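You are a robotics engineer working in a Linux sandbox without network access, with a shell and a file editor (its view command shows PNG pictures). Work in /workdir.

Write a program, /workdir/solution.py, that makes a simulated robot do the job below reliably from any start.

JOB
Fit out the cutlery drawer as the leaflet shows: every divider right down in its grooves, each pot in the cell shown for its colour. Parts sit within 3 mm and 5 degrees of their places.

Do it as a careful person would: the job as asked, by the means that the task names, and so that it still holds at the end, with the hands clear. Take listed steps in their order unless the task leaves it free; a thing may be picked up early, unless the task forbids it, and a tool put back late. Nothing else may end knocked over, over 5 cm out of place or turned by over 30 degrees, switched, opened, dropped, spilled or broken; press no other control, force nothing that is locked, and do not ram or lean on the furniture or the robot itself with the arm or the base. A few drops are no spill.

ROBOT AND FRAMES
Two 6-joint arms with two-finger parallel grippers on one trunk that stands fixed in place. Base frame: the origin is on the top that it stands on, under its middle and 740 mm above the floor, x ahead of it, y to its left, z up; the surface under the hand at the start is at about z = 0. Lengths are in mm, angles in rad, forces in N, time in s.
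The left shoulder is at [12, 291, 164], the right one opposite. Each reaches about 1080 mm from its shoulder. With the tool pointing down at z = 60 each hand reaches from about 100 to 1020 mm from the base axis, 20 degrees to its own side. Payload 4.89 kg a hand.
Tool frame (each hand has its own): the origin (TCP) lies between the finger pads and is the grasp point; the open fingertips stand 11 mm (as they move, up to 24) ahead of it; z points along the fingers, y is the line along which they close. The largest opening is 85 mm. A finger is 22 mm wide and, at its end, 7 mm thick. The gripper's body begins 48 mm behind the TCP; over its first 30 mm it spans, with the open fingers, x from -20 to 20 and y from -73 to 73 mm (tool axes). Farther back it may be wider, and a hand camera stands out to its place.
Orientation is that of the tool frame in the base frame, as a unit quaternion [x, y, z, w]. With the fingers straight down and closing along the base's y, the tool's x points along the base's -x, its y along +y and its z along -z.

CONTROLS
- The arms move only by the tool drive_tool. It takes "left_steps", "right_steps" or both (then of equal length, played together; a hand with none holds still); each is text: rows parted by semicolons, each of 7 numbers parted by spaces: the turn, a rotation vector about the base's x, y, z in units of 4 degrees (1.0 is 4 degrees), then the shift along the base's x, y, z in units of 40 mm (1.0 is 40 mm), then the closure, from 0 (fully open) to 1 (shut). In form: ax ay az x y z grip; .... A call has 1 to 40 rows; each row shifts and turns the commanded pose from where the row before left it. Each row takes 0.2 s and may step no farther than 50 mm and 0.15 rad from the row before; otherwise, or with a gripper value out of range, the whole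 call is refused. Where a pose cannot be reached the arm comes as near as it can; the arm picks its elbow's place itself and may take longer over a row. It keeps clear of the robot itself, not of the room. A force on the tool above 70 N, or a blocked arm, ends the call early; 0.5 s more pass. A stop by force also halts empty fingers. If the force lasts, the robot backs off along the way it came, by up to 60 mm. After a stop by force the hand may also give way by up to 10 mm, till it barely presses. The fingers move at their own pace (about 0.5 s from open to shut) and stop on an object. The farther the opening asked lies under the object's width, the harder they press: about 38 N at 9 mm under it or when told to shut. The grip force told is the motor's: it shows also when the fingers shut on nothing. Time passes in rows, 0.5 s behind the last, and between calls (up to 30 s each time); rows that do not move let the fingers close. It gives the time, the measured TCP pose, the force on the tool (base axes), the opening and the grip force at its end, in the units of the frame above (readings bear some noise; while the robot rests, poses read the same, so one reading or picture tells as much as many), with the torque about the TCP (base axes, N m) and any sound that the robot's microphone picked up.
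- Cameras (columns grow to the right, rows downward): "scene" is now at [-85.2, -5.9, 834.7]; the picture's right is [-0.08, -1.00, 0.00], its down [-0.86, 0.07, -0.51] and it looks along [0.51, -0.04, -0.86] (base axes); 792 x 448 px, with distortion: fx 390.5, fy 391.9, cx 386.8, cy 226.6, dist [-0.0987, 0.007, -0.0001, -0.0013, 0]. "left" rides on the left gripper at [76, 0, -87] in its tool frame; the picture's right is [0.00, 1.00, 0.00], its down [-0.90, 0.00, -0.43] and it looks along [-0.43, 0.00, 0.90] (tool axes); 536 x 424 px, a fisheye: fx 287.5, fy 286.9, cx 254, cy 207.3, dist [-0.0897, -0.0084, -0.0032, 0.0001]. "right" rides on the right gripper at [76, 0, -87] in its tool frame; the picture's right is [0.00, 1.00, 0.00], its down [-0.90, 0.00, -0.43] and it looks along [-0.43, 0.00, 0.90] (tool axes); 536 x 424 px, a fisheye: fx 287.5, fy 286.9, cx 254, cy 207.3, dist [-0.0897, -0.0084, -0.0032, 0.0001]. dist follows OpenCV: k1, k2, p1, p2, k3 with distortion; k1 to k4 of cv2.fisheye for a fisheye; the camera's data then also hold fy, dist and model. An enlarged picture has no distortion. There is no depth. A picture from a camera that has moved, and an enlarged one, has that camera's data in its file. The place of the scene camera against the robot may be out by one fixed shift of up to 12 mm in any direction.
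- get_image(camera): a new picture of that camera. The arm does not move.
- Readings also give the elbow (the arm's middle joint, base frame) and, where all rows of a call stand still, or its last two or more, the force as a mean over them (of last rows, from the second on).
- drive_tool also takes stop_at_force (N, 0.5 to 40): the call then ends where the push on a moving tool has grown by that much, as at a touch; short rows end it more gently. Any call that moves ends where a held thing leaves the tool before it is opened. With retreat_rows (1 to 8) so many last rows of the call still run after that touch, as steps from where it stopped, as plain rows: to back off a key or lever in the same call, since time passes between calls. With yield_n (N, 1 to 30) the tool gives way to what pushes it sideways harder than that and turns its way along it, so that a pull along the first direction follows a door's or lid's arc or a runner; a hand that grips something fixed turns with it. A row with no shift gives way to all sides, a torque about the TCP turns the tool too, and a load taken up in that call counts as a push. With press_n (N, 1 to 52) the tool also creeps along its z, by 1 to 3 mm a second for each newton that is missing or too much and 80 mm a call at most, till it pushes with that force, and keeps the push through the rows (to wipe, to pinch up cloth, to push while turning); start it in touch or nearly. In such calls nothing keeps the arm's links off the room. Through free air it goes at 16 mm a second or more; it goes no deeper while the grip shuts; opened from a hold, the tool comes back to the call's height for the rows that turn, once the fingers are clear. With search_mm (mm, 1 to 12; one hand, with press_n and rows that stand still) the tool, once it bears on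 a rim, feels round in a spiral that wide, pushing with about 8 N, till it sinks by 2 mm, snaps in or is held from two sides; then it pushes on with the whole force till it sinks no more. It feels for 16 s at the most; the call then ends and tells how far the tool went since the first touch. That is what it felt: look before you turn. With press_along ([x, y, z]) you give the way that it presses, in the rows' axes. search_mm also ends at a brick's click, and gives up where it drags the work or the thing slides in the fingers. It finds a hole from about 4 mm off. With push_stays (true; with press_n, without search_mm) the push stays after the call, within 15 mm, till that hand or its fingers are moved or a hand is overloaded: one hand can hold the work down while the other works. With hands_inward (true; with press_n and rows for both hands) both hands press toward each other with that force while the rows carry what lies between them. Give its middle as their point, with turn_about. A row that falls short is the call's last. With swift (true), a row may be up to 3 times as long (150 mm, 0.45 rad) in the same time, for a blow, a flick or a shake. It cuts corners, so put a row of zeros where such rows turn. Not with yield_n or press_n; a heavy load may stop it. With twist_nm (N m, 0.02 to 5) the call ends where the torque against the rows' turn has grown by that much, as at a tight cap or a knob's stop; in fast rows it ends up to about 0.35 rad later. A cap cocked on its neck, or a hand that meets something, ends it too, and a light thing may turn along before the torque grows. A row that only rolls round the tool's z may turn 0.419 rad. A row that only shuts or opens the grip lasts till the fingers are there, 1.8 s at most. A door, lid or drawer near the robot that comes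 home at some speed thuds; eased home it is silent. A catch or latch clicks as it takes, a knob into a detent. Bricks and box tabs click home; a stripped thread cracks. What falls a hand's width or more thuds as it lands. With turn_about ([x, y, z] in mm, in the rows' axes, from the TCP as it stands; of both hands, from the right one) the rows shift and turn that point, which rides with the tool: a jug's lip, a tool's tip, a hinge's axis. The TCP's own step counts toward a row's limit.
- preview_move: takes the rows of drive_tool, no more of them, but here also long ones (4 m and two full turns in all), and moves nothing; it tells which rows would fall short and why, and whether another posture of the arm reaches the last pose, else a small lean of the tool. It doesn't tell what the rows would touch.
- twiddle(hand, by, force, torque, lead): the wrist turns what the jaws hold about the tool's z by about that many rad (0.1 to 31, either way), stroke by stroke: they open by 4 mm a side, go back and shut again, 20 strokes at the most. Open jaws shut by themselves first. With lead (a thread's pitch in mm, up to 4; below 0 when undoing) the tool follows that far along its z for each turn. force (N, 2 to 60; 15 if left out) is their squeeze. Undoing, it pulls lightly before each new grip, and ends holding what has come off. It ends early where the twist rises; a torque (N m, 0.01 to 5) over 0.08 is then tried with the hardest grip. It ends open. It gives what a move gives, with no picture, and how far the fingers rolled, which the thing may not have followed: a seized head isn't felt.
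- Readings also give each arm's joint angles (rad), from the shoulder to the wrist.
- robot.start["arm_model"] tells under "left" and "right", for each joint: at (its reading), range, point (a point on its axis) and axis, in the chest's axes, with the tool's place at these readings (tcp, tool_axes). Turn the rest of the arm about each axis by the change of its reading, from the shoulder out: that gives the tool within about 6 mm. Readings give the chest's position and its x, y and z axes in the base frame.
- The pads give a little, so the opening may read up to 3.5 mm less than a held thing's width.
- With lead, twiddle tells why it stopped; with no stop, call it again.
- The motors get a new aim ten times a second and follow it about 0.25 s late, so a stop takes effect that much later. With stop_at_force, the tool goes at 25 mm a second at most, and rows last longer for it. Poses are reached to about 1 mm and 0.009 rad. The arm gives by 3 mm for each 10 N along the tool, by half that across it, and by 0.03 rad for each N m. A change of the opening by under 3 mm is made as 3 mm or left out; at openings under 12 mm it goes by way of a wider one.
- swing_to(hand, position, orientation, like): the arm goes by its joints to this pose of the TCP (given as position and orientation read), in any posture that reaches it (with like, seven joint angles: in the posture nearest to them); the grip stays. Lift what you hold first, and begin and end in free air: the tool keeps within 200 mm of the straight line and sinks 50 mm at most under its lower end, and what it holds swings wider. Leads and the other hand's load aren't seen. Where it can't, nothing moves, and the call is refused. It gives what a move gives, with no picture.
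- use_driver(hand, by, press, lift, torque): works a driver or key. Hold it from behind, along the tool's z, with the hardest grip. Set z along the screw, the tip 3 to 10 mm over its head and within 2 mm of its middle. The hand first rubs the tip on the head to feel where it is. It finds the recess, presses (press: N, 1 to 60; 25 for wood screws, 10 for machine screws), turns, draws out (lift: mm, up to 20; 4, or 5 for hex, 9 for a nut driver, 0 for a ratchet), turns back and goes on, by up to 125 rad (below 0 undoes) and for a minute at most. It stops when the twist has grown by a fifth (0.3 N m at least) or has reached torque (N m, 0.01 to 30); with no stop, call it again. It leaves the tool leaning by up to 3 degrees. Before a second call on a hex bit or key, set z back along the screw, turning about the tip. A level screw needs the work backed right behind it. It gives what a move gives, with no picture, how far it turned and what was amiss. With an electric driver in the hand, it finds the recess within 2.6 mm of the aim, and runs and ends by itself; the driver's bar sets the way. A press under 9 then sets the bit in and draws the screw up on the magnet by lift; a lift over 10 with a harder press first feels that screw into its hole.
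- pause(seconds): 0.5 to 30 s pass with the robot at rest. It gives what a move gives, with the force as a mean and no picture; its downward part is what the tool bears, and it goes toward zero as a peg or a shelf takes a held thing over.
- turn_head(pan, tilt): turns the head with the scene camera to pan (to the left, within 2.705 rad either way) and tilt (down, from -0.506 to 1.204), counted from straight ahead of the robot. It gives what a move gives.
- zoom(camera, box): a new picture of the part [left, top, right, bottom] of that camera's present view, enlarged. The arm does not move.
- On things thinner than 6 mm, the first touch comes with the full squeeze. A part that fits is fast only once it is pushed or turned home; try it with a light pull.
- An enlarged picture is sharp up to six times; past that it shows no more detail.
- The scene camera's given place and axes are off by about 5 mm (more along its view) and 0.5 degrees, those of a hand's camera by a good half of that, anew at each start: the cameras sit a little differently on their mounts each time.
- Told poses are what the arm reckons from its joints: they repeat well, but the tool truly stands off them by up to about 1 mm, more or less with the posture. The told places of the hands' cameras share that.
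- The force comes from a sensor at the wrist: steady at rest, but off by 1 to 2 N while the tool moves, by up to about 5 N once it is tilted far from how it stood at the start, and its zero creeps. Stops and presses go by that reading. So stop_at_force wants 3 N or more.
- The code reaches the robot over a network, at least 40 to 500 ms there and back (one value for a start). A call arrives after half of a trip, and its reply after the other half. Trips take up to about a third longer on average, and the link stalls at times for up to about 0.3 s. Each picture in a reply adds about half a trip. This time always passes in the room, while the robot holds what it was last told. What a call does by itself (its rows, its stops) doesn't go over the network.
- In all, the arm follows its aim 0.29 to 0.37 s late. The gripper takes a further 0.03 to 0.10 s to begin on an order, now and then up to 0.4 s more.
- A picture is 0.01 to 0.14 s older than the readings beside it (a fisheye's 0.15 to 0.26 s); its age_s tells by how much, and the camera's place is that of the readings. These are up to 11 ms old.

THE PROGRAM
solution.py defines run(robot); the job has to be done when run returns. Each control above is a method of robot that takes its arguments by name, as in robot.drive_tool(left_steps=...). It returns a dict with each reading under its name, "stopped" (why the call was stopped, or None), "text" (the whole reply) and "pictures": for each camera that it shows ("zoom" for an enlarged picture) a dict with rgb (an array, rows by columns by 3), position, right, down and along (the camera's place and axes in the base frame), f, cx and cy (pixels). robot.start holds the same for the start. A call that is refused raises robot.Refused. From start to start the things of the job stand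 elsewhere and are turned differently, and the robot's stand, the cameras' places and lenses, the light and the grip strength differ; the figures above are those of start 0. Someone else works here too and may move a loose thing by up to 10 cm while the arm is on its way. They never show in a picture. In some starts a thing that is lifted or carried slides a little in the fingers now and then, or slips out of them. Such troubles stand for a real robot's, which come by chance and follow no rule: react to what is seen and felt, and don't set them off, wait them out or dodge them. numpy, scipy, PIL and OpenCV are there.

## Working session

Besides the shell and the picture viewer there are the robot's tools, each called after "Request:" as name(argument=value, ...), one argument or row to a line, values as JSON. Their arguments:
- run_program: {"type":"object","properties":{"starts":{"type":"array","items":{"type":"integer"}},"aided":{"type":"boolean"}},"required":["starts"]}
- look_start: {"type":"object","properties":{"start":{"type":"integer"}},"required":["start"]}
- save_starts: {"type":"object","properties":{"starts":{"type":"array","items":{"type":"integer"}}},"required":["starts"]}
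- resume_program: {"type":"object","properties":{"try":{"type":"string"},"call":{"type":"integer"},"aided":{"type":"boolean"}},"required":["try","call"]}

Start 0 reads:
time: 0.0
left_position: [552.9, 93.6, 297.8]
left_orientation: [0.0, 1.0, 0.0, 0.0]
left_contact_force: [0.0, 0.0, 0.0]
left_wrist_torque: [0.0, 0.0, 0.0]
left_width: 85.2
left_gripper_force: 0.1
left_joint angles: [0.356, 0.204, 0.0, 1.471, 1.674, 1.571, 0.356]
left_elbow: [138.1, 383.1, 580.0]
right_position: [538.8, -347.1, 309.7]
right_orientation: [0.0, 1.0, 0.0, 0.0]
right_contact_force: [0.0, 0.0, 0.0]
right_wrist_torque: [0.0, 0.0, 0.0]
right_width: 85.2
right_gripper_force: 0.1
right_joint angles: [-0.129, -0.058, 0.0, 1.723, 1.665, 1.571, -0.129]
right_elbow: [35.9, -410.0, 588.0]
chest position: [0.1, 0.3, 164.0]
chest axes: [[1.0, 0.0, 0.0], [0.0, 1.0, 0.0], [0.0, 0.0, 1.0]]
head pan, tilt: [-0.079, 1.04]
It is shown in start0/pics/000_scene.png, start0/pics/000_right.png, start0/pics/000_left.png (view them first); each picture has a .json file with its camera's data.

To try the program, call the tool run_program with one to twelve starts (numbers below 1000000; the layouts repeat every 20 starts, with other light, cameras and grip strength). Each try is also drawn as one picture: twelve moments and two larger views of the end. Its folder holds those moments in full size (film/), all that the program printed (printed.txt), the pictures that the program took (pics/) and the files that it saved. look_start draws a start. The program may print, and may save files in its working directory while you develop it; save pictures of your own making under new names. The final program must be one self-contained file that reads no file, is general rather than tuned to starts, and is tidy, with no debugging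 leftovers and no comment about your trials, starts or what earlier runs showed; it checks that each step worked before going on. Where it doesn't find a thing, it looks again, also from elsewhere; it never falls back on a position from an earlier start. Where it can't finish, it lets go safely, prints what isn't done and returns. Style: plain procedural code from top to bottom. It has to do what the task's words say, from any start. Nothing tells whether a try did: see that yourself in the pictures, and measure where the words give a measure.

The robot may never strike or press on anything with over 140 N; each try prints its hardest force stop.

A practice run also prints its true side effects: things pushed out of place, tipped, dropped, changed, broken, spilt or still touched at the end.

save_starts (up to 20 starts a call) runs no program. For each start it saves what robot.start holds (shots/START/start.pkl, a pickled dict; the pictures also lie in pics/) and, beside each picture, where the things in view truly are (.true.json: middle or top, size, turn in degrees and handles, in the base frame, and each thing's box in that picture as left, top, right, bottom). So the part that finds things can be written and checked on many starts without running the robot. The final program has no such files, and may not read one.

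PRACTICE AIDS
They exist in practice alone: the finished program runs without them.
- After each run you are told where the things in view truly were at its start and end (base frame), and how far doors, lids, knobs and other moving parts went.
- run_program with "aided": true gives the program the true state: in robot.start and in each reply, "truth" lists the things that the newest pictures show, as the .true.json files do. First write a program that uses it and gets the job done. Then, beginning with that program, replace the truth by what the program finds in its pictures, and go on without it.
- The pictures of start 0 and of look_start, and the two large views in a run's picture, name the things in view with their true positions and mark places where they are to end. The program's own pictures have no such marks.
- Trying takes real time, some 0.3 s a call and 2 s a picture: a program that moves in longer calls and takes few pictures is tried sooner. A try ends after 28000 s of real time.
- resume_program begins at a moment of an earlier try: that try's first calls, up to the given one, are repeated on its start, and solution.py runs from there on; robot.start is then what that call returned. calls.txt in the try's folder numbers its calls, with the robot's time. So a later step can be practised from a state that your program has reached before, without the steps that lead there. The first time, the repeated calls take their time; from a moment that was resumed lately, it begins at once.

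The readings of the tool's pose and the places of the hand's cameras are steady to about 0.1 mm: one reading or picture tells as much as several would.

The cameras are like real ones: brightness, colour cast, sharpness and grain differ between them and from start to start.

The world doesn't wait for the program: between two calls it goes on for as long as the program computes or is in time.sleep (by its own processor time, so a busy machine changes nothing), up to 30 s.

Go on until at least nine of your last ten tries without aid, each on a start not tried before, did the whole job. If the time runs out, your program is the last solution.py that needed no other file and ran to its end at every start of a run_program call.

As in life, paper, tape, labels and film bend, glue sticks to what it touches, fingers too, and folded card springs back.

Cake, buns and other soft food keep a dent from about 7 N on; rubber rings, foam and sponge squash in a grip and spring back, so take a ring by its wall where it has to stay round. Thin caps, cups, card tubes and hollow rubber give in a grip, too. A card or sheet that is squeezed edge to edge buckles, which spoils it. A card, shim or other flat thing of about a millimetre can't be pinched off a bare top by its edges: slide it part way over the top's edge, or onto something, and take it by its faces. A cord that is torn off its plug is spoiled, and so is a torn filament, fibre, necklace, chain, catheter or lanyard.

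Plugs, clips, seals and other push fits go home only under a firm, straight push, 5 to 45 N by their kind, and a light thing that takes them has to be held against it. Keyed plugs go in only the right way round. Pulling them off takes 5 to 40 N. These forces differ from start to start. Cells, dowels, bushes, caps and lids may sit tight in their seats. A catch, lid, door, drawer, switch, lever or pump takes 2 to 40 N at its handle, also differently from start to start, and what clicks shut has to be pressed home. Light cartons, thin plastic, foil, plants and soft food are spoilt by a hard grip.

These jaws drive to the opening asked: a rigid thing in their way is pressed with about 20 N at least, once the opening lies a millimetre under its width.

```bash
cd /workdir && ls -laR . | head -50 && cat start0/pics/*.json
```

```text
.:
total 16
drwxr-xr-x  4 agent agent 4096 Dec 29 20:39 .
drwxr-xr-x 22 root  root  4096 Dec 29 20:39 ..
drwxr-xr-x  2 agent agent 4096 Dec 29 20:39 pics
drwxr-xr-x  3 agent agent 4096 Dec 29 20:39 start0

./pics:
total 8
drwxr-xr-x 2 agent agent 4096 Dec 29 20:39 .
drwxr-xr-x 4 agent agent 4096 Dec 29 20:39 ..

./start0:
total 12
drwxr-xr-x 3 agent agent 4096 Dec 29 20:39 .
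drwxr-xr-x 4 agent agent 4096 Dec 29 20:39 ..
drwxr-xr-x 2 agent agent 4096 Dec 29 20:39 pics

./start0/pics:
total 1168
drwxr-xr-x 2 agent agent   4096 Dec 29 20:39 .
drwxr-xr-x 3 agent agent   4096 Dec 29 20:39 ..
-rw-r--r-- 1 agent agent    269 Jan  1  1970 000_left.json
-rw-r--r-- 1 agent agent 326965 Jan  1  1970 000_left.png
-rw-r--r-- 1 agent agent    268 Jan  1  1970 000_right.json
-rw-r--r-- 1 agent agent 345622 Jan  1  1970 000_right.png
-rw-r--r-- 1 agent agent    272 Jan  1  1970 000_scene.json
-rw-r--r-- 1 agent agent 497353 Jan  1  1970 000_scene.png
{"position": [476.8, 93.3, 384.0], "right": [0.0003, 1.0, 0.0004], "down": [0.9026, -0.0006, 0.4305], "along": [0.4305, 0.0003, -0.9026], "f": 287.5, "cx": 254.0, "cy": 207.3, "fy": 286.9, "dist": [-0.0897, -0.0084, -0.0032, 0.0001], "model": "fisheye", "age_s": 0.237}{"position": [462.9, -347.4, 396.1], "right": [0.0004, 1.0, 0.0001], "down": [0.9024, -0.0004, 0.4309], "along": [0.4309, 0.0, -0.9024], "f": 287.5, "cx": 254.0, "cy": 207.3, "fy": 286.9, "dist": [-0.0897, -0.0084, -0.0032, 0.0001], "model": "fisheye", "age_s": 0.203}{"position": [-85.2, -5.9, 834.7], "right": [-0.0778, -0.997, 0.0], "down": [-0.8596, 0.0671, -0.5065], "along": [0.505, -0.0394, -0.8622], "f": 390.5, "cx": 386.8, "cy": 226.6, "fy": 391.9, "dist": [-0.0987, 0.007, -0.0001, -0.0013, 0], "model": "radial", "age_s": 0.047}
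```

View /workdir/start0/pics/000_scene.png

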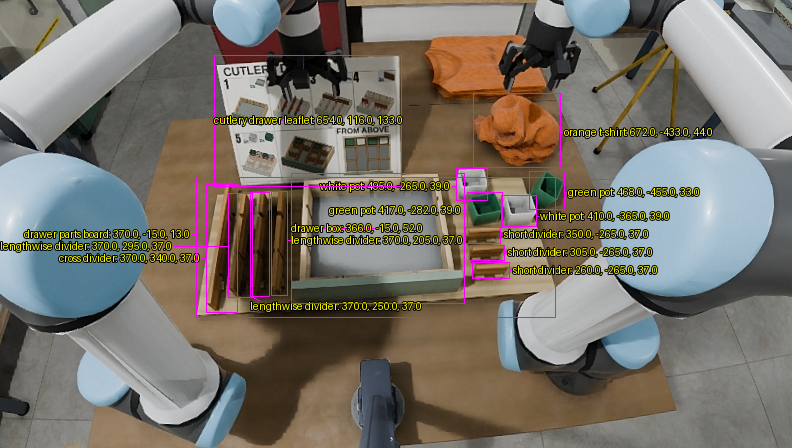

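View /workdir/start0/pics/000_right.png

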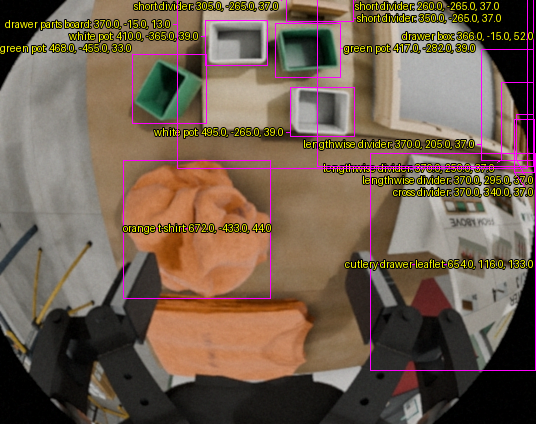

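View /workdir/start0/pics/000_left.png

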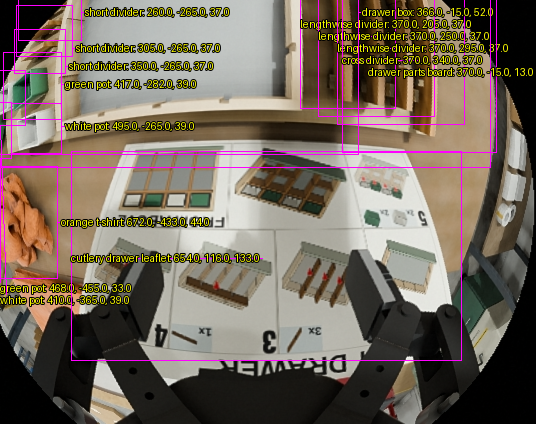

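Request:
save_starts(
  starts=[0,1,2,3,4,5,6,7,8,9,10,11,12,13,14,15,16,17,18,19],
)

```text
shots/0: start.pkl, pics/000_scene.true.json, pics/000_right.true.json, pics/000_left.true.json
shots/1: start.pkl, pics/000_scene.true.json, pics/000_right.true.json, pics/000_left.true.json
shots/2: start.pkl, pics/000_scene.true.json, pics/000_right.true.json, pics/000_left.true.json
shots/3: start.pkl, pics/000_scene.true.json, pics/000_right.true.json, pics/000_left.true.json
shots/4: start.pkl, pics/000_scene.true.json, pics/000_right.true.json, pics/000_left.true.json
shots/5: start.pkl, pics/000_scene.true.json, pics/000_right.true.json, pics/000_left.true.json
shots/6: start.pkl, pics/000_scene.true.json, pics/000_right.true.json, pics/000_left.true.json
shots/7: start.pkl, pics/000_scene.true.json, pics/000_right.true.json, pics/000_left.true.json
shots/8: start.pkl, pics/000_scene.true.json, pics/000_right.true.json, pics/000_left.true.json
shots/9: start.pkl, pics/000_scene.true.json, pics/000_right.true.json, pics/000_left.true.json
shots/10: start.pkl, pics/000_scene.true.json, pics/000_right.true.json, pics/000_left.true.json
shots/11: start.pkl, pics/000_scene.true.json, pics/000_right.true.json, pics/000_left.true.json
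shots/12: start.pkl, pics/000_scene.true.json, pics/000_right.true.json, pics/000_left.true.json
shots/13: start.pkl, pics/000_scene.true.json, pics/000_right.true.json, pics/000_left.true.json
shots/14: start.pkl, pics/000_scene.true.json, pics/000_right.true.json, pics/000_left.true.json
shots/15: start.pkl, pics/000_scene.true.json, pics/000_right.true.json, pics/000_left.true.json
shots/16: start.pkl, pics/000_scene.true.json, pics/000_right.true.json, pics/000_left.true.json
shots/17: start.pkl, pics/000_scene.true.json, pics/000_right.true.json, pics/000_left.true.json
shots/18: start.pkl, pics/000_scene.true.json, pics/000_right.true.json, pics/000_left.true.json
shots/19: start.pkl, pics/000_scene.true.json, pics/000_right.true.json, pics/000_left.true.json
```

```bash
cd /workdir && nproc && free -g && python3 -c "import cv2, numpy, scipy; print(cv2.__version__, numpy.__version__, scipy.__version__)"; python3 --version; pip list 2>/dev/null | head -50
```

```text
2
               total        used        free      shared  buff/cache   available
Mem:               3           0           3           0           0           3
Swap:              0           0           0
4.12.0 2.3.5 1.16.1
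Python 3.13.15
```

```bash
cd /workdir && ls shots/0 shots/0/pics && cat shots/0/pics/000_scene.true.json && python3 -c "
import pickle
d=pickle.load(open('shots/0/start.pkl','rb'))
for k,v in d.items():
    if k=='pictures':
        for c,p in v.items(): print(c,{a:(b.shape if hasattr(b,'shape') and b.ndim==3 else b) for a,b in p.items()})
    else: print(k,':',v)
"
```

```text
shots/0:
pics
start.pkl

shots/0/pics:
000_left.json
000_left.png
000_left.true.json
000_right.json
000_right.png
000_right.true.json
000_scene.json
000_scene.png
000_scene.true.json
{"time_s": 0.0, "things": [{"name": "lengthwise divider", "centre": [370.0, 205.0, 37.0], "size": [10.0, 247.0, 50.0], "yaw": -90.0, "tilt": 0, "foot_top_z": [12.0, 62.0], "box": [271, 191, 287, 295]}, {"name": "lengthwise divider", "centre": [370.0, 250.0, 37.0], "size": [10.0, 247.0, 50.0], "yaw": -90.0, "tilt": 0, "foot_top_z": [12.0, 62.0], "box": [250, 192, 269, 296]}, {"name": "lengthwise divider", "centre": [370.0, 295.0, 37.0], "size": [10.0, 247.0, 50.0], "yaw": -90.0, "tilt": 0, "foot_top_z": [12.0, 62.0], "box": [228, 193, 252, 297]}, {"name": "cross divider", "centre": [370.0, 340.0, 37.0], "size": [307.0, 10.0, 50.0], "yaw": 0.0, "tilt": 0, "foot_top_z": [12.0, 62.0], "box": [206, 184, 237, 312]}, {"name": "short divider", "centre": [260.0, -265.0, 37.0], "size": [71.0, 10.0, 50.0], "yaw": -90.0, "tilt": 0, "foot_top_z": [12.0, 62.0], "box": [472, 262, 509, 278]}, {"name": "short divider", "centre": [305.0, -265.0, 37.0], "size": [71.0, 10.0, 50.0], "yaw": -90.0, "tilt": 0, "foot_top_z": [12.0, 62.0], "box": [469, 245, 504, 260]}, {"name": "short divider", "centre": [350.0, -265.0, 37.0], "size": [71.0, 10.0, 50.0], "yaw": -90.0, "tilt": 0, "foot_top_z": [12.0, 62.0], "box": [465, 227, 500, 243]}, {"name":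 "green pot", "centre": [417.0, -282.0, 39.0], "size": [65.0, 54.0, 54.0], "yaw": 99.0, "tilt": 0, "foot_top_z": [12.0, 66.0], "box": [467, 192, 502, 227]}, {"name": "white pot", "centre": [495.0, -265.0, 39.0], "size": [65.0, 54.0, 54.0], "yaw": -90.0, "tilt": 0, "foot_top_z": [12.0, 66.0], "box": [456, 168, 487, 200]}, {"name": "green pot", "centre": [468.0, -455.0, 33.0], "size": [65.0, 54.0, 54.0], "yaw": -33.0, "tilt": 15, "foot_top_z": [0.0, 66.0], "box": [529, 171, 564, 209]}, {"name": "white pot", "centre": [410.0, -365.0, 39.0], "size": [65.0, 54.0, 54.0], "yaw": -90.0, "tilt": 0, "foot_top_z": [12.0, 66.0], "box": [501, 195, 536, 226]}, {"name": "cutlery drawer leaflet", "centre": [654.0, 116.0, 133.0], "size": [420.0, 193.0, 265.0], "yaw": -91.0, "tilt": 0, "foot_top_z": [0.0, 265.0], "box": [214, 55, 401, 186]}, {"name": "orange t-shirt", "centre": [672.0, -433.0, 44.0], "corners": [[601.0, -523.0, 3.0], [820.0, -498.0, 7.0], [773.0, -349.0, 2.0], [597.0, -370.0, 61.0]], "top_z": 144.0, "own_corners": [[680.0, -527.0, 3.0], [654.0, -423.0, 2.0], [801.0, -514.0, 12.0], [613.0, -502.0, 1.0]], "lies_open": 0.12, "neck": [704.0, -323.0, 5.0], "box": [473, 93, 560, 167]}, {"name": "drawer box", "centre": [366.0, -15.0, 52.0], "size": [350.0, 282.0, 80.0], "yaw": -90.0, "tilt": 0, "foot_top_z": [12.0, 92.0], "box": [291, 173, 464, 303]}, {"name": "drawer parts board", "centre": [370.0, -15.0, 13.0], "size": [800.0, 320.0, 26.0], "yaw": -90.0, "tilt": 0, "foot_top_z": [0.0, 26.0], "box": [196, 177, 555, 317]}]}stopped : None
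text : time: 0.0
left_position: [552.9, 93.6, 297.8]
left_orientation: [0.0, 1.0, 0.0, 0.0]
left_contact_force: [0.0, 0.0, 0.0]
left_wrist_torque: [0.0, 0.0, 0.0]
left_width: 85.2
left_gripper_force: 0.1
left_joint angles: [0.356, 0.204, 0.0, 1.471, 1.674, 1.571, 0.356]
left_elbow: [138.1, 383.1, 580.0]
right_position: [538.8, -347.1, 309.7]
right_orientation: [0.0, 1.0, 0.0, 0.0]
right_contact_force: [0.0, 0.0, 0.0]
right_wrist_torque: [0.0, 0.0, 0.0]
right_width: 85.2
right_gripper_force: 0.1
right_joint angles: [-0.129, -0.058, 0.0, 1.723, 1.665, 1.571, -0.129]
right_elbow: [35.9, -410.0, 588.0]
chest position: [0.1, 0.3, 164.0]
chest axes: [[1.0, 0.0, 0.0], [0.0, 1.0, 0.0], [0.0, 0.0, 1.0]]
head pan, tilt: [-0.079, 1.04]
time : 0.0
left_position : [552.9, 93.6, 297.8]
left_orientation : [0.0, 1.0, 0.0, 0.0]
left_contact_force : [0.0, 0.0, 0.0]
left_wrist_torque : [0.0, 0.0, 0.0]
left_width : 85.2
left_gripper_force : 0.1
left_joint angles : [0.356, 0.204, 0.0, 1.471, 1.674, 1.571, 0.356]
left_elbow : [138.1, 383.1, 580.0]
right_position : [538.8, -347.1, 309.7]
right_orientation : [0.0, 1.0, 0.0, 0.0]
right_contact_force : [0.0, 0.0, 0.0]
right_wrist_torque : [0.0, 0.0, 0.0]
right_width : 85.2
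right_gripper_force : 0.1
right_joint angles : [-0.129, -0.058, 0.0, 1.723, 1.665, 1.571, -0.129]
right_elbow : [35.9, -410.0, 588.0]
chest position : [0.1, 0.3, 164.0]
chest axes : [[1.0, 0.0, 0.0], [0.0, 1.0, 0.0], [0.0, 0.0, 1.0]]
head pan, tilt : [-0.079, 1.04]
scene {'position': array([-85.2,  -5.9, 834.7]), 'right': array([-0.0778, -0.997 ,  0.    ]), 'down': array([-0.8596,  0.0671, -0.5065]), 'along': array([ 0.505 , -0.0394, -0.8622]), 'f': 390.5, 'cx': 386.8, 'cy': 226.6, 'fy': 391.9, 'dist': array([-0.0987,  0.007 , -0.0001, -0.0013,  0.    ]), 'model': 'radial', 'age_s': 0.047, 'rgb': (448, 792, 3)}
right {'position': array([ 462.9, -347.4,  396.1]), 'right': array([4.e-04, 1.e+00, 1.e-04]), 'down': array([ 9.024e-01, -4.000e-04,  4.309e-01]), 'along': array([ 0.4309,  0.    , -0.9024]), 'f': 287.5, 'cx': 254.0, 'cy': 207.3, 'fy': 286.9, 'dist': array([-0.0897, -0.0084, -0.0032,  0.0001]), 'model': 'fisheye', 'age_s': 0.203, 'rgb': (424, 536, 3)}
left {'position': array([476.8,  93.3, 384. ]), 'right': array([3.e-04, 1.e+00, 4.e-04]), 'down': array([ 9.026e-01, -6.000e-04,  4.305e-01]), 'along': array([ 4.305e-01,  3.000e-04, -9.026e-01]), 'f': 287.5, 'cx': 254.0, 'cy': 207.3, 'fy': 286.9, 'dist': array([-0.0897, -0.0084, -0.0032,  0.0001]), 'model': 'fisheye', 'age_s': 0.237, 'rgb': (424, 536, 3)}
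arm_model : {'left': {'at': [0.35622, 0.20368, 0.0, 1.47061, 1.67429, 1.57045, 0.3564], 'range': [[-2.96706, 2.96706], [-1.65806, 1.95477], [0.0, 0.0], [0.03491, 2.86234], [-1.15192, 4.76475], [-2.96706, 2.96706], [-3.05433, 3.05433]], 'point': [[60.0, 420.0, 0.0], [11.9, 290.7, 0.0], [11.9, 290.7, 0.0], [138.1, 383.5, 416.3], [503.5, 247.5, 375.8], [459.2, 128.4, 375.8], [552.9, 93.5, 275.8]], 'axis': [[0.0, 0.0, -1.0], [0.3488, 0.9372, 0.0], [0.0, 0.0, 0.0], [0.3488, 0.9372, 0.0], [-0.3488, -0.9372, 0.0], [0.9372, -0.3488, 0.0001], [0.0001, 0.0004, 1.0]], 'slides': [False, False, False, False, False, False, False], 'tcp': [552.9, 93.5, 133.7], 'tool_axes': [[-1.0, -0.0001, 0.0001], [-0.0001, 1.0, -0.0004], [-0.0001, -0.0004, -1.0]]}, 'right': {'at': [-0.12881, -0.05812, 0.0, 1.72229, 1.66452, 1.57167, -0.1295], 'range': [[-2.96706, 2.96706], [-1.65806, 1.95477], [0.0, 0.0], [0.03491, 2.86234], [-1.15192, 4.76475], [-2.96706, 2.96706], [-3.05433, 3.05433]], 'point': [[60.0, -420.0, 0.0], [77.7, -283.1, 0.0], [77.7, -283.1, 0.0], [36.4, -409.9, 424.3], [423.5, -460.0, 387.8], [439.8, -334.1, 387.8], [539.0, -347.0, 287.8]], 'axis': [[0.0, 0.0, 1.0], [0.1285, 0.9917, 0.0], [0.0, 0.0, 0.0], [0.1285, 0.9917, 0.0], [-0.1285, -0.9917, 0.0], [-0.9917, 0.1285, -0.0003], [0.0002, -0.0009, -1.0]], 'slides': [False, False, False, False, False, False, False], 'tcp': [539.0, -347.1, 145.7], 'tool_axes': [[-1.0, -0.0006, -0.0002], [-0.0006, 1.0, -0.0009], [0.0002, -0.0009, -1.0]]}}
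```

```bash
cd /workdir && mkdir -p v && python3 -c "
import cv2, numpy as np
for g in range(4):
    ims=[cv2.imread(f'shots/{i}/pics/000_scene.png') for i in range(g*6,min(20,g*6+6))]
    while len(ims)<6: ims.append(ims[0]*0)
    cv2.imwrite(f'v/sc{g}.png',np.vstack([np.hstack(ims[i:i+2]) for i in (0,2,4)]))
"
```

```text
(no output)
```

View /workdir/v/sc0.png

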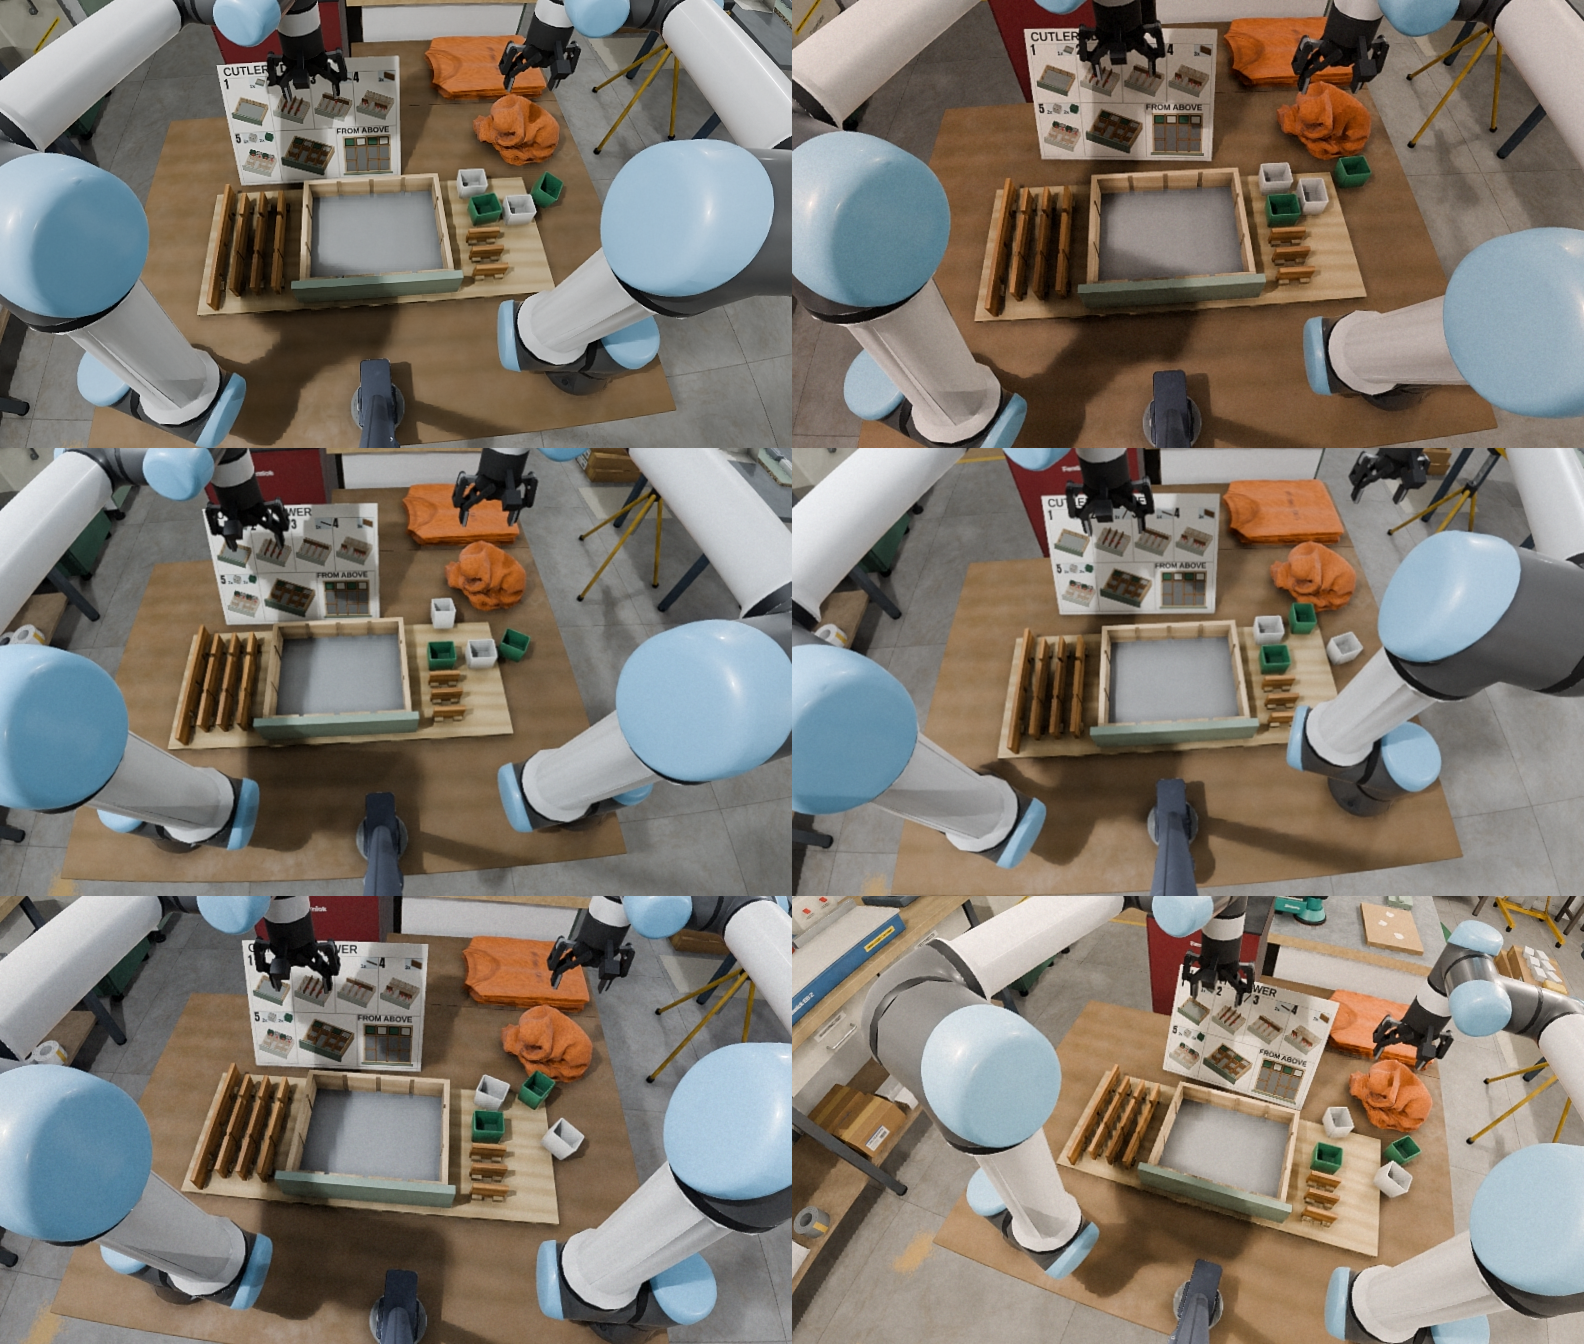

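View /workdir/v/sc1.png

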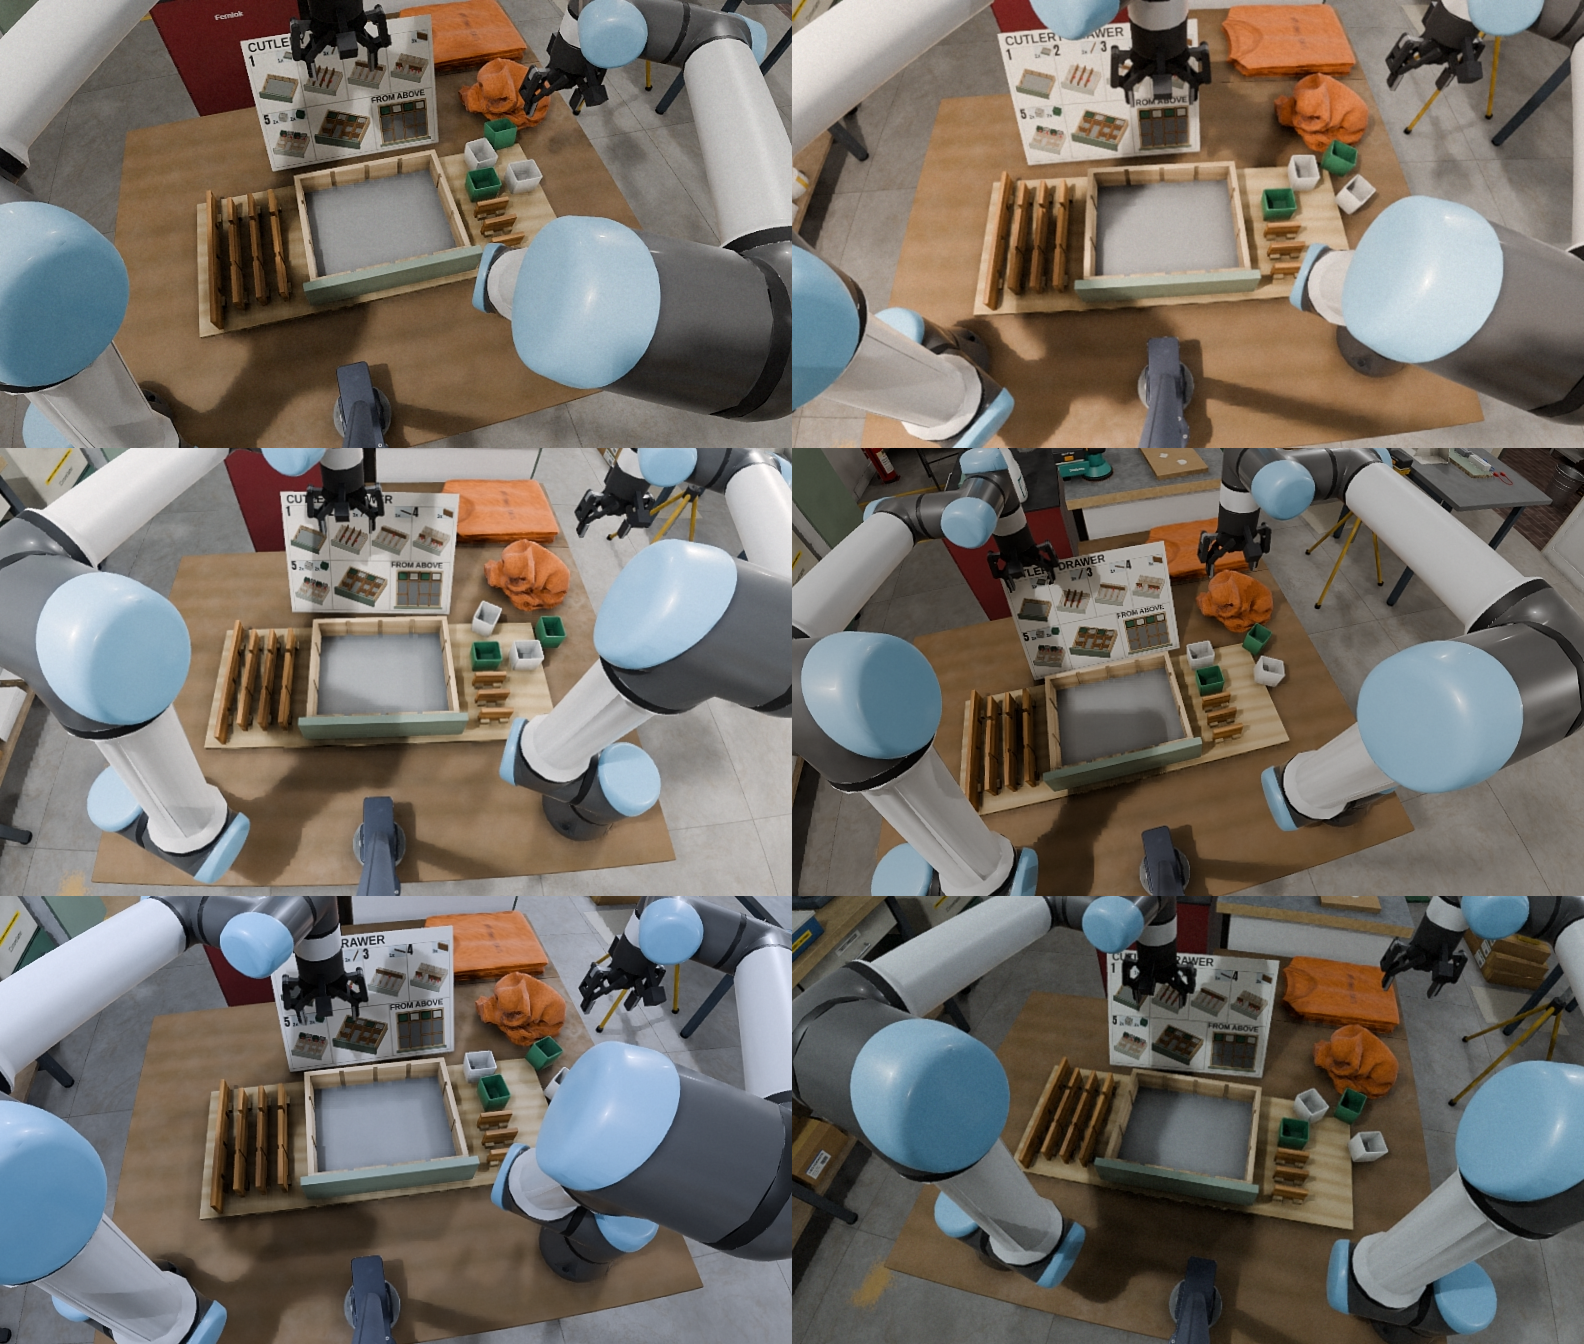

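View /workdir/v/sc2.png

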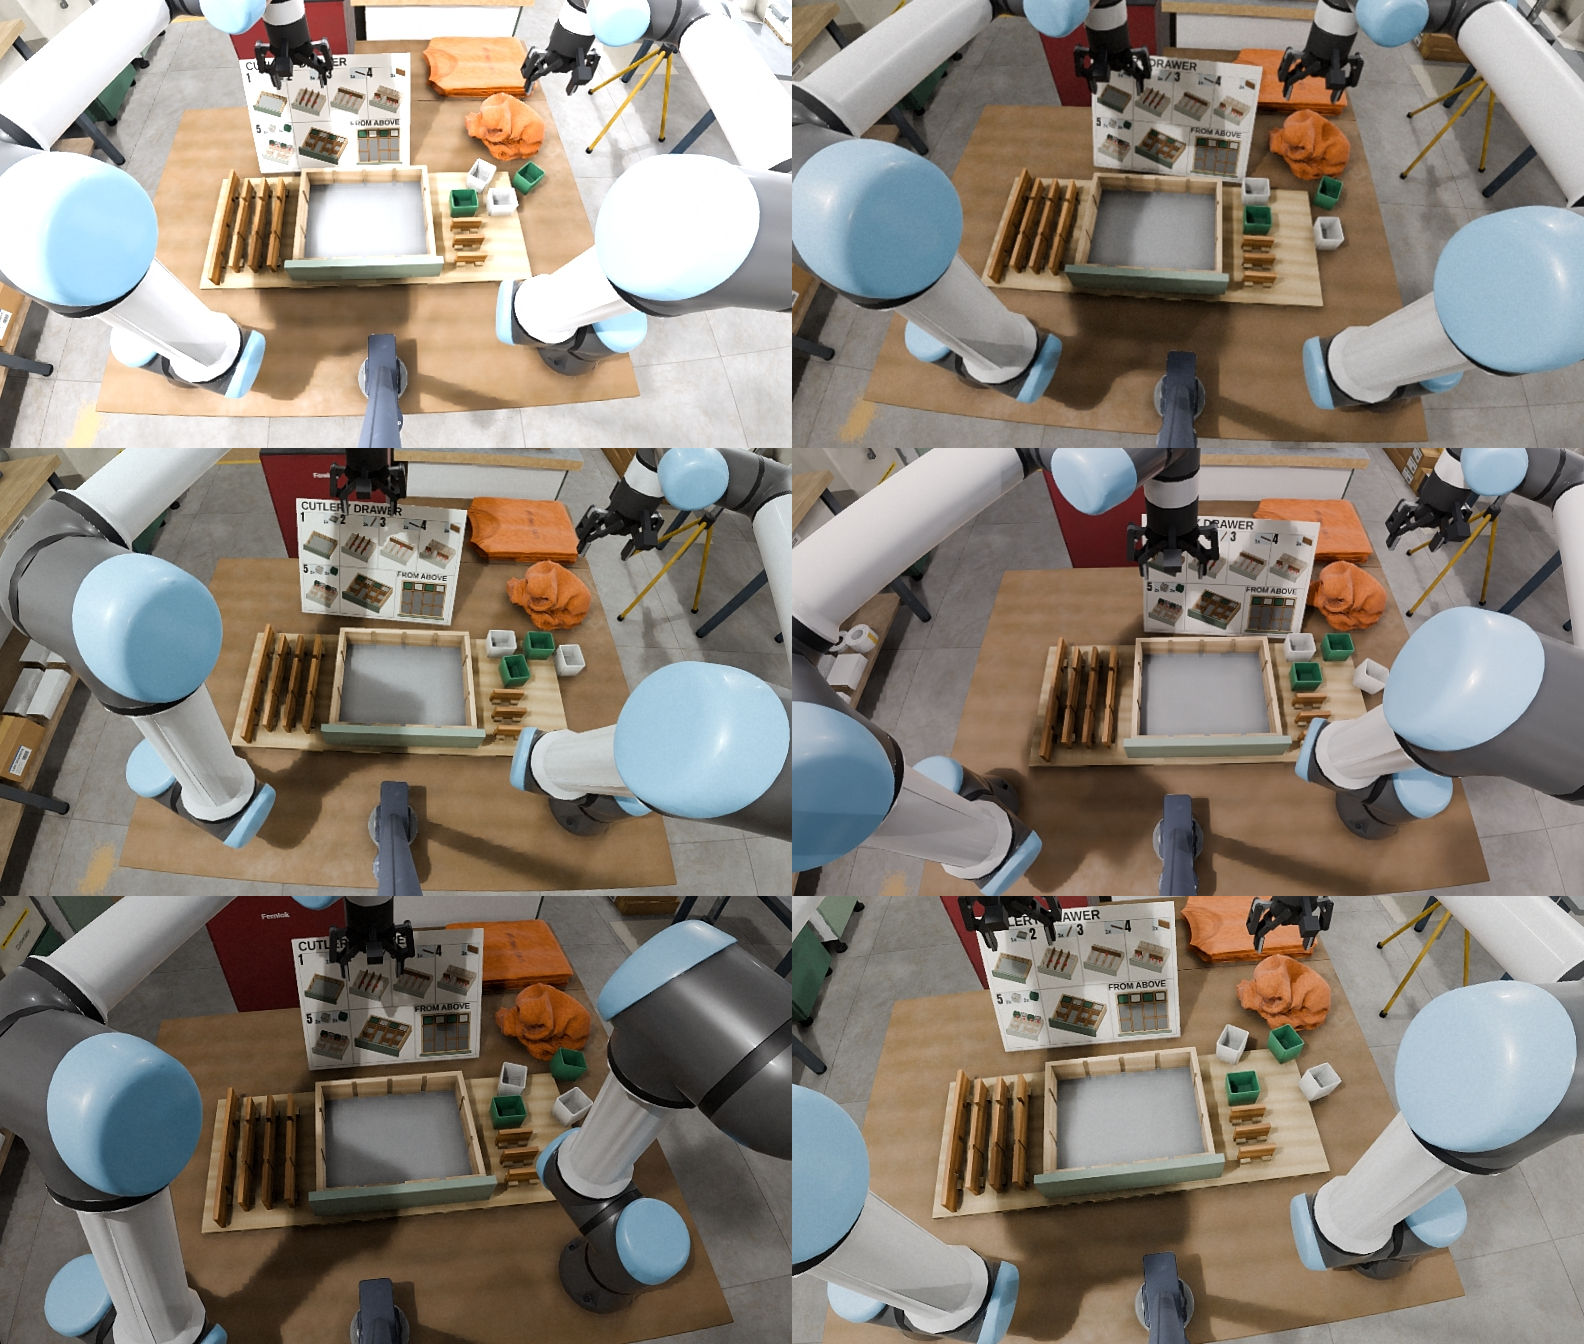

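```bash
cd /workdir && python3 -c "
import json,pickle
for i in range(20):
    d=pickle.load(open(f'shots/{i}/start.pkl','rb'))
    T={}
    print('=====',i,d['left_position'],d['right_position'],d['head pan, tilt'],d['pictures']['scene']['position'], d['chest position'])
    t=json.load(open(f'shots/{i}/pics/000_scene.true.json'))
    for x in t['things']:
        print('  ',x['name'][:18],x['centre'],x.get('size'),x.get('yaw'),x.get('tilt') or '')
" > v/all.txt; head -120 v/all.txt
```

```text
===== 0 [552.9, 93.6, 297.8] [538.8, -347.1, 309.7] [-0.079, 1.04] [-85.2  -5.9 834.7] [0.1, 0.3, 164.0]
   lengthwise divider [370.0, 205.0, 37.0] [10.0, 247.0, 50.0] -90.0 
   lengthwise divider [370.0, 250.0, 37.0] [10.0, 247.0, 50.0] -90.0 
   lengthwise divider [370.0, 295.0, 37.0] [10.0, 247.0, 50.0] -90.0 
   cross divider [370.0, 340.0, 37.0] [307.0, 10.0, 50.0] 0.0 
   short divider [260.0, -265.0, 37.0] [71.0, 10.0, 50.0] -90.0 
   short divider [305.0, -265.0, 37.0] [71.0, 10.0, 50.0] -90.0 
   short divider [350.0, -265.0, 37.0] [71.0, 10.0, 50.0] -90.0 
   green pot [417.0, -282.0, 39.0] [65.0, 54.0, 54.0] 99.0 
   white pot [495.0, -265.0, 39.0] [65.0, 54.0, 54.0] -90.0 
   green pot [468.0, -455.0, 33.0] [65.0, 54.0, 54.0] -33.0 15
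   white pot [410.0, -365.0, 39.0] [65.0, 54.0, 54.0] -90.0 
   cutlery drawer lea [654.0, 116.0, 133.0] [420.0, 193.0, 265.0] -91.0 
   orange t-shirt [672.0, -433.0, 44.0] None None 
   drawer box [366.0, -15.0, 52.0] [350.0, 282.0, 80.0] -90.0 
   drawer parts board [370.0, -15.0, 13.0] [800.0, 320.0, 26.0] -90.0 
===== 1 [558.9, 49.4, 308.7] [473.4, -301.0, 333.4] [-0.052, 1.045] [-85.5  -3.9 834.3] [0.0, -0.1, 164.0]
   lengthwise divider [370.0, 205.0, 37.0] [10.0, 247.0, 50.0] -90.0 
   lengthwise divider [370.0, 250.0, 37.0] [10.0, 247.0, 50.0] -90.0 
   lengthwise divider [370.0, 295.0, 37.0] [10.0, 247.0, 50.0] -90.0 
   cross divider [370.0, 340.0, 37.0] [307.0, 10.0, 50.0] 0.0 
   short divider [260.0, -265.0, 37.0] [71.0, 10.0, 50.0] -90.0 
   short divider [305.0, -265.0, 37.0] [71.0, 10.0, 50.0] -90.0 
   short divider [350.0, -265.0, 37.0] [71.0, 10.0, 50.0] -90.0 
   green pot [410.0, -265.0, 39.0] [65.0, 54.0, 54.0] -90.0 
   white pot [495.0, -265.0, 39.0] [65.0, 54.0, 54.0] -90.0 
   green pot [514.0, -460.0, 27.0] [65.0, 54.0, 54.0] 95.0 
   white pot [443.0, -339.0, 39.0] [65.0, 54.0, 54.0] 178.0 
   cutlery drawer lea [700.0, 70.0, 133.0] [420.0, 193.0, 265.0] -95.0 
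   drawer box [366.0, -15.0, 52.0] [350.0, 282.0, 80.0] -90.0 
   drawer parts board [370.0, -15.0, 13.0] [800.0, 320.0, 26.0] -90.0 
   orange t-shirt [672.0, -434.0, 44.0] None None 
===== 2 [515.9, 221.2, 320.6] [512.2, -229.2, 361.5] [-0.049, 1.061] [-86.8  -3.5 833. ] [0.0, 0.1, 164.0]
   lengthwise divider [370.0, 305.0, 37.0] [10.0, 247.0, 50.0] -90.0 
   lengthwise divider [370.0, 350.0, 37.0] [10.0, 247.0, 50.0] -90.0 
   lengthwise divider [370.0, 395.0, 37.0] [10.0, 247.0, 50.0] -90.0 
   cross divider [370.0, 440.0, 37.0] [307.0, 10.0, 50.0] 0.0 
   short divider [260.0, -165.0, 37.0] [71.0, 10.0, 50.0] -90.0 
   short divider [305.0, -165.0, 37.0] [71.0, 10.0, 50.0] -90.0 
   short divider [350.0, -165.0, 37.0] [71.0, 10.0, 50.0] -90.0 
   green pot [410.0, -165.0, 39.0] [65.0, 54.0, 54.0] -90.0 
   white pot [545.0, -188.0, 35.0] [65.0, 54.0, 54.0] 0.0 18
   green pot [440.0, -359.0, 27.0] [65.0, 54.0, 54.0] -120.0 
   white pot [410.0, -265.0, 39.0] [65.0, 54.0, 54.0] -90.0 
   cutlery drawer lea [654.0, 188.0, 133.0] [420.0, 193.0, 265.0] -92.0 
   drawer box [366.0, 85.0, 52.0] [350.0, 282.0, 80.0] -90.0 
   orange t-shirt [672.0, -334.0, 44.0] None None 
   drawer parts board [370.0, 85.0, 13.0] [800.0, 320.0, 26.0] -90.0 
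===== 3 [468.1, 77.6, 360.4] [550.9, -451.1, 354.4] [-0.059, 1.079] [-88.2  -4.3 831.8] [0.0, 0.2, 164.1]
   lengthwise divider [320.0, 205.0, 37.0] [10.0, 247.0, 50.0] -90.0 
   lengthwise divider [320.0, 250.0, 37.0] [10.0, 247.0, 50.0] -90.0 
   lengthwise divider [320.0, 295.0, 37.0] [10.0, 247.0, 50.0] -90.0 
   cross divider [320.0, 340.0, 37.0] [307.0, 10.0, 50.0] 0.0 
   short divider [210.0, -265.0, 37.0] [71.0, 10.0, 50.0] -90.0 
   short divider [255.0, -265.0, 37.0] [71.0, 10.0, 50.0] -90.0 
   short divider [300.0, -265.0, 37.0] [71.0, 10.0, 50.0] -90.0 
   green pot [360.0, -265.0, 39.0] [65.0, 54.0, 54.0] -90.0 
   white pot [445.0, -265.0, 39.0] [65.0, 54.0, 54.0] -90.0 
   green pot [478.0, -361.0, 39.0] [65.0, 54.0, 54.0] 177.0 
   white pot [389.0, -455.0, 27.0] [65.0, 54.0, 54.0] -73.0 
   orange t-shirt [622.0, -433.0, 44.0] None None 
   cutlery drawer lea [641.0, 64.0, 133.0] [420.0, 193.0, 265.0] -93.0 
   drawer box [316.0, -15.0, 52.0] [350.0, 282.0, 80.0] -90.0 
   drawer parts board [320.0, -15.0, 13.0] [800.0, 320.0, 26.0] -90.0 
===== 4 [515.3, 221.9, 316.9] [583.3, -300.6, 305.2] [0.087, 1.025] [-84.1   6.7 835.8] [0.1, -0.1, 163.9]
   lengthwise divider [370.0, 305.0, 37.0] [10.0, 247.0, 50.0] -90.0 
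   lengthwise divider [370.0, 350.0, 37.0] [10.0, 247.0, 50.0] -90.0 
   lengthwise divider [370.0, 395.0, 37.0] [10.0, 247.0, 50.0] -90.0 
   cross divider [370.0, 440.0, 37.0] [307.0, 10.0, 50.0] 0.0 
   short divider [260.0, -165.0, 37.0] [71.0, 10.0, 50.0] -90.0 
   short divider [305.0, -165.0, 37.0] [71.0, 10.0, 50.0] -90.0 
   short divider [350.0, -165.0, 37.0] [71.0, 10.0, 50.0] -90.0 
   green pot [410.0, -165.0, 39.0] [65.0, 54.0, 54.0] -90.0 
   white pot [501.0, -178.0, 39.0] [65.0, 54.0, 54.0] -112.0 
   green pot [522.0, -285.0, 39.0] [65.0, 54.0, 54.0] -38.0 
   white pot [395.0, -332.0, 36.0] [65.0, 54.0, 54.0] 54.0 13
   orange t-shirt [672.0, -334.0, 44.0] None None 
   cutlery drawer lea [670.0, 202.0, 133.0] [420.0, 193.0, 265.0] -88.0 
   drawer box [366.0, 85.0, 52.0] [350.0, 282.0, 80.0] -90.0 
   drawer parts board [370.0, 85.0, 13.0] [800.0, 320.0, 26.0] -90.0 
===== 5 [546.2, 127.7, 337.1] [554.5, -284.6, 278.2] [0.307, 0.993] [-85.1  23.7 838.3] [-0.1, 0.1, 163.9]
   lengthwise divider [370.0, 255.0, 37.0] [10.0, 247.0, 50.0] -90.0 
   lengthwise divider [370.0, 300.0, 37.0] [10.0, 247.0, 50.0] -90.0 
   lengthwise divider [370.0, 345.0, 37.0] [10.0, 247.0, 50.0] -90.0 
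   cross divider [370.0, 390.0, 37.0] [307.0, 10.0, 50.0] 0.0 
   short divider [260.0, -215.0, 37.0] [71.0, 10.0, 50.0] -90.0 
   short divider [305.0, -215.0, 37.0] [71.0, 10.0, 50.0] -90.0 
   short divider [350.0, -215.0, 37.0] [71.0, 10.0, 50.0] -90.0 
   green pot [410.0, -215.0, 39.0] [65.0, 54.0, 54.0] -90.0 
   white pot [528.0, -235.0, 39.0] [65.0, 54.0, 54.0] -160.0 
   green pot [496.0, -414.0, 27.0] [65.0, 54.0, 54.0] 131.0 
   white pot [402.0, -385.0, 35.0] [65.0, 54.0, 54.0] -111.0 13
   orange t-shirt [672.0, -384.0, 44.0] None None 
   cutlery drawer lea [674.0, 62.0, 133.0] [420.0, 193.0, 265.0] -94.0 
   drawer box [366.0, 35.0, 52.0] [350.0, 282.0, 80.0] -90.0 
   drawer parts board [370.0, 35.0, 13.0] [800.0, 320.0, 26.0] -90.0 
===== 6 [467.6, -81.7, 373.7] [391.9, -446.8, 283.4] [-0.229, 1.044] [-87.2 -17.  834.4] [0.1, -0.1, 164.0]
   lengthwise divider [370.0, 105.0, 37.0] [10.0, 247.0, 50.0] -90.0 
   lengthwise divider [370.0, 150.0, 37.0] [10.0, 247.0, 50.0] -90.0 
   lengthwise divider [370.0, 195.0, 37.0] [10.0, 247.0, 50.0] -90.0 
   cross divider [370.0, 240.0, 37.0] [307.0, 10.0, 50.0] 0.0 
   short divider [260.0, -365.0, 37.0] [71.0, 10.0, 50.0] -90.0 
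   short divider [305.0, -365.0, 37.0] [71.0, 10.0, 50.0] -90.0 
   short divider [350.0, -365.0, 37.0] [71.0, 10.0, 50.0] -90.0 
   green pot [410.0, -365.0, 39.0] [65.0, 54.0, 54.0] -90.0 
   white pot [488.0, -388.0, 39.0] [65.0, 54.0, 54.0] 7.0 
   green pot [550.0, -465.0, 34.0] [65.0, 54.0, 54.0] 95.0 17
   white pot [410.0, -465.0, 39.0] [65.0, 54.0, 54.0] -90.0 
   cutlery drawer lea [683.0, -109.0, 133.0] [420.0, 193.0, 265.0] -91.0 
   drawer box [366.0, -115.0, 52.0] [350.0, 282.0, 80.0] -90.0 
   orange t-shirt [672.0, -533.0, 44.0] None None 
   drawer parts board [370.0, -115.0, 13.0] [800.0, 320.0, 26.0] -90.0 
===== 7 [388.1, -20.1, 349.4] [415.0, -459.4, 341.5] [-0.075, 1.091] [-89.4  -5.3 830.8] [0.1, 0.1, 164.2]
   lengthwise divider [320.0, 205.0, 37.0] [10.0, 247.0, 50.0] -90.0 
   lengthwise divider [320.0, 250.0, 37.0] [10.0, 247.0, 50.0] -90.0 
   lengthwise divider [320.0, 295.0, 37.0] [10.0, 247.0, 50.0] -90.0 
   cross divider [320.0, 340.0, 37.0] [307.0, 10.0, 50.0] 0.0 
   short divider [210.0, -265.0, 37.0] [71.0, 10.0, 50.0] -90.0 
   short divider [255.0, -265.0, 37.0] [71.0, 10.0, 50.0] -90.0 
   short divider [300.0, -265.0, 37.0] [71.0, 10.0, 50.0] -90.0 
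```

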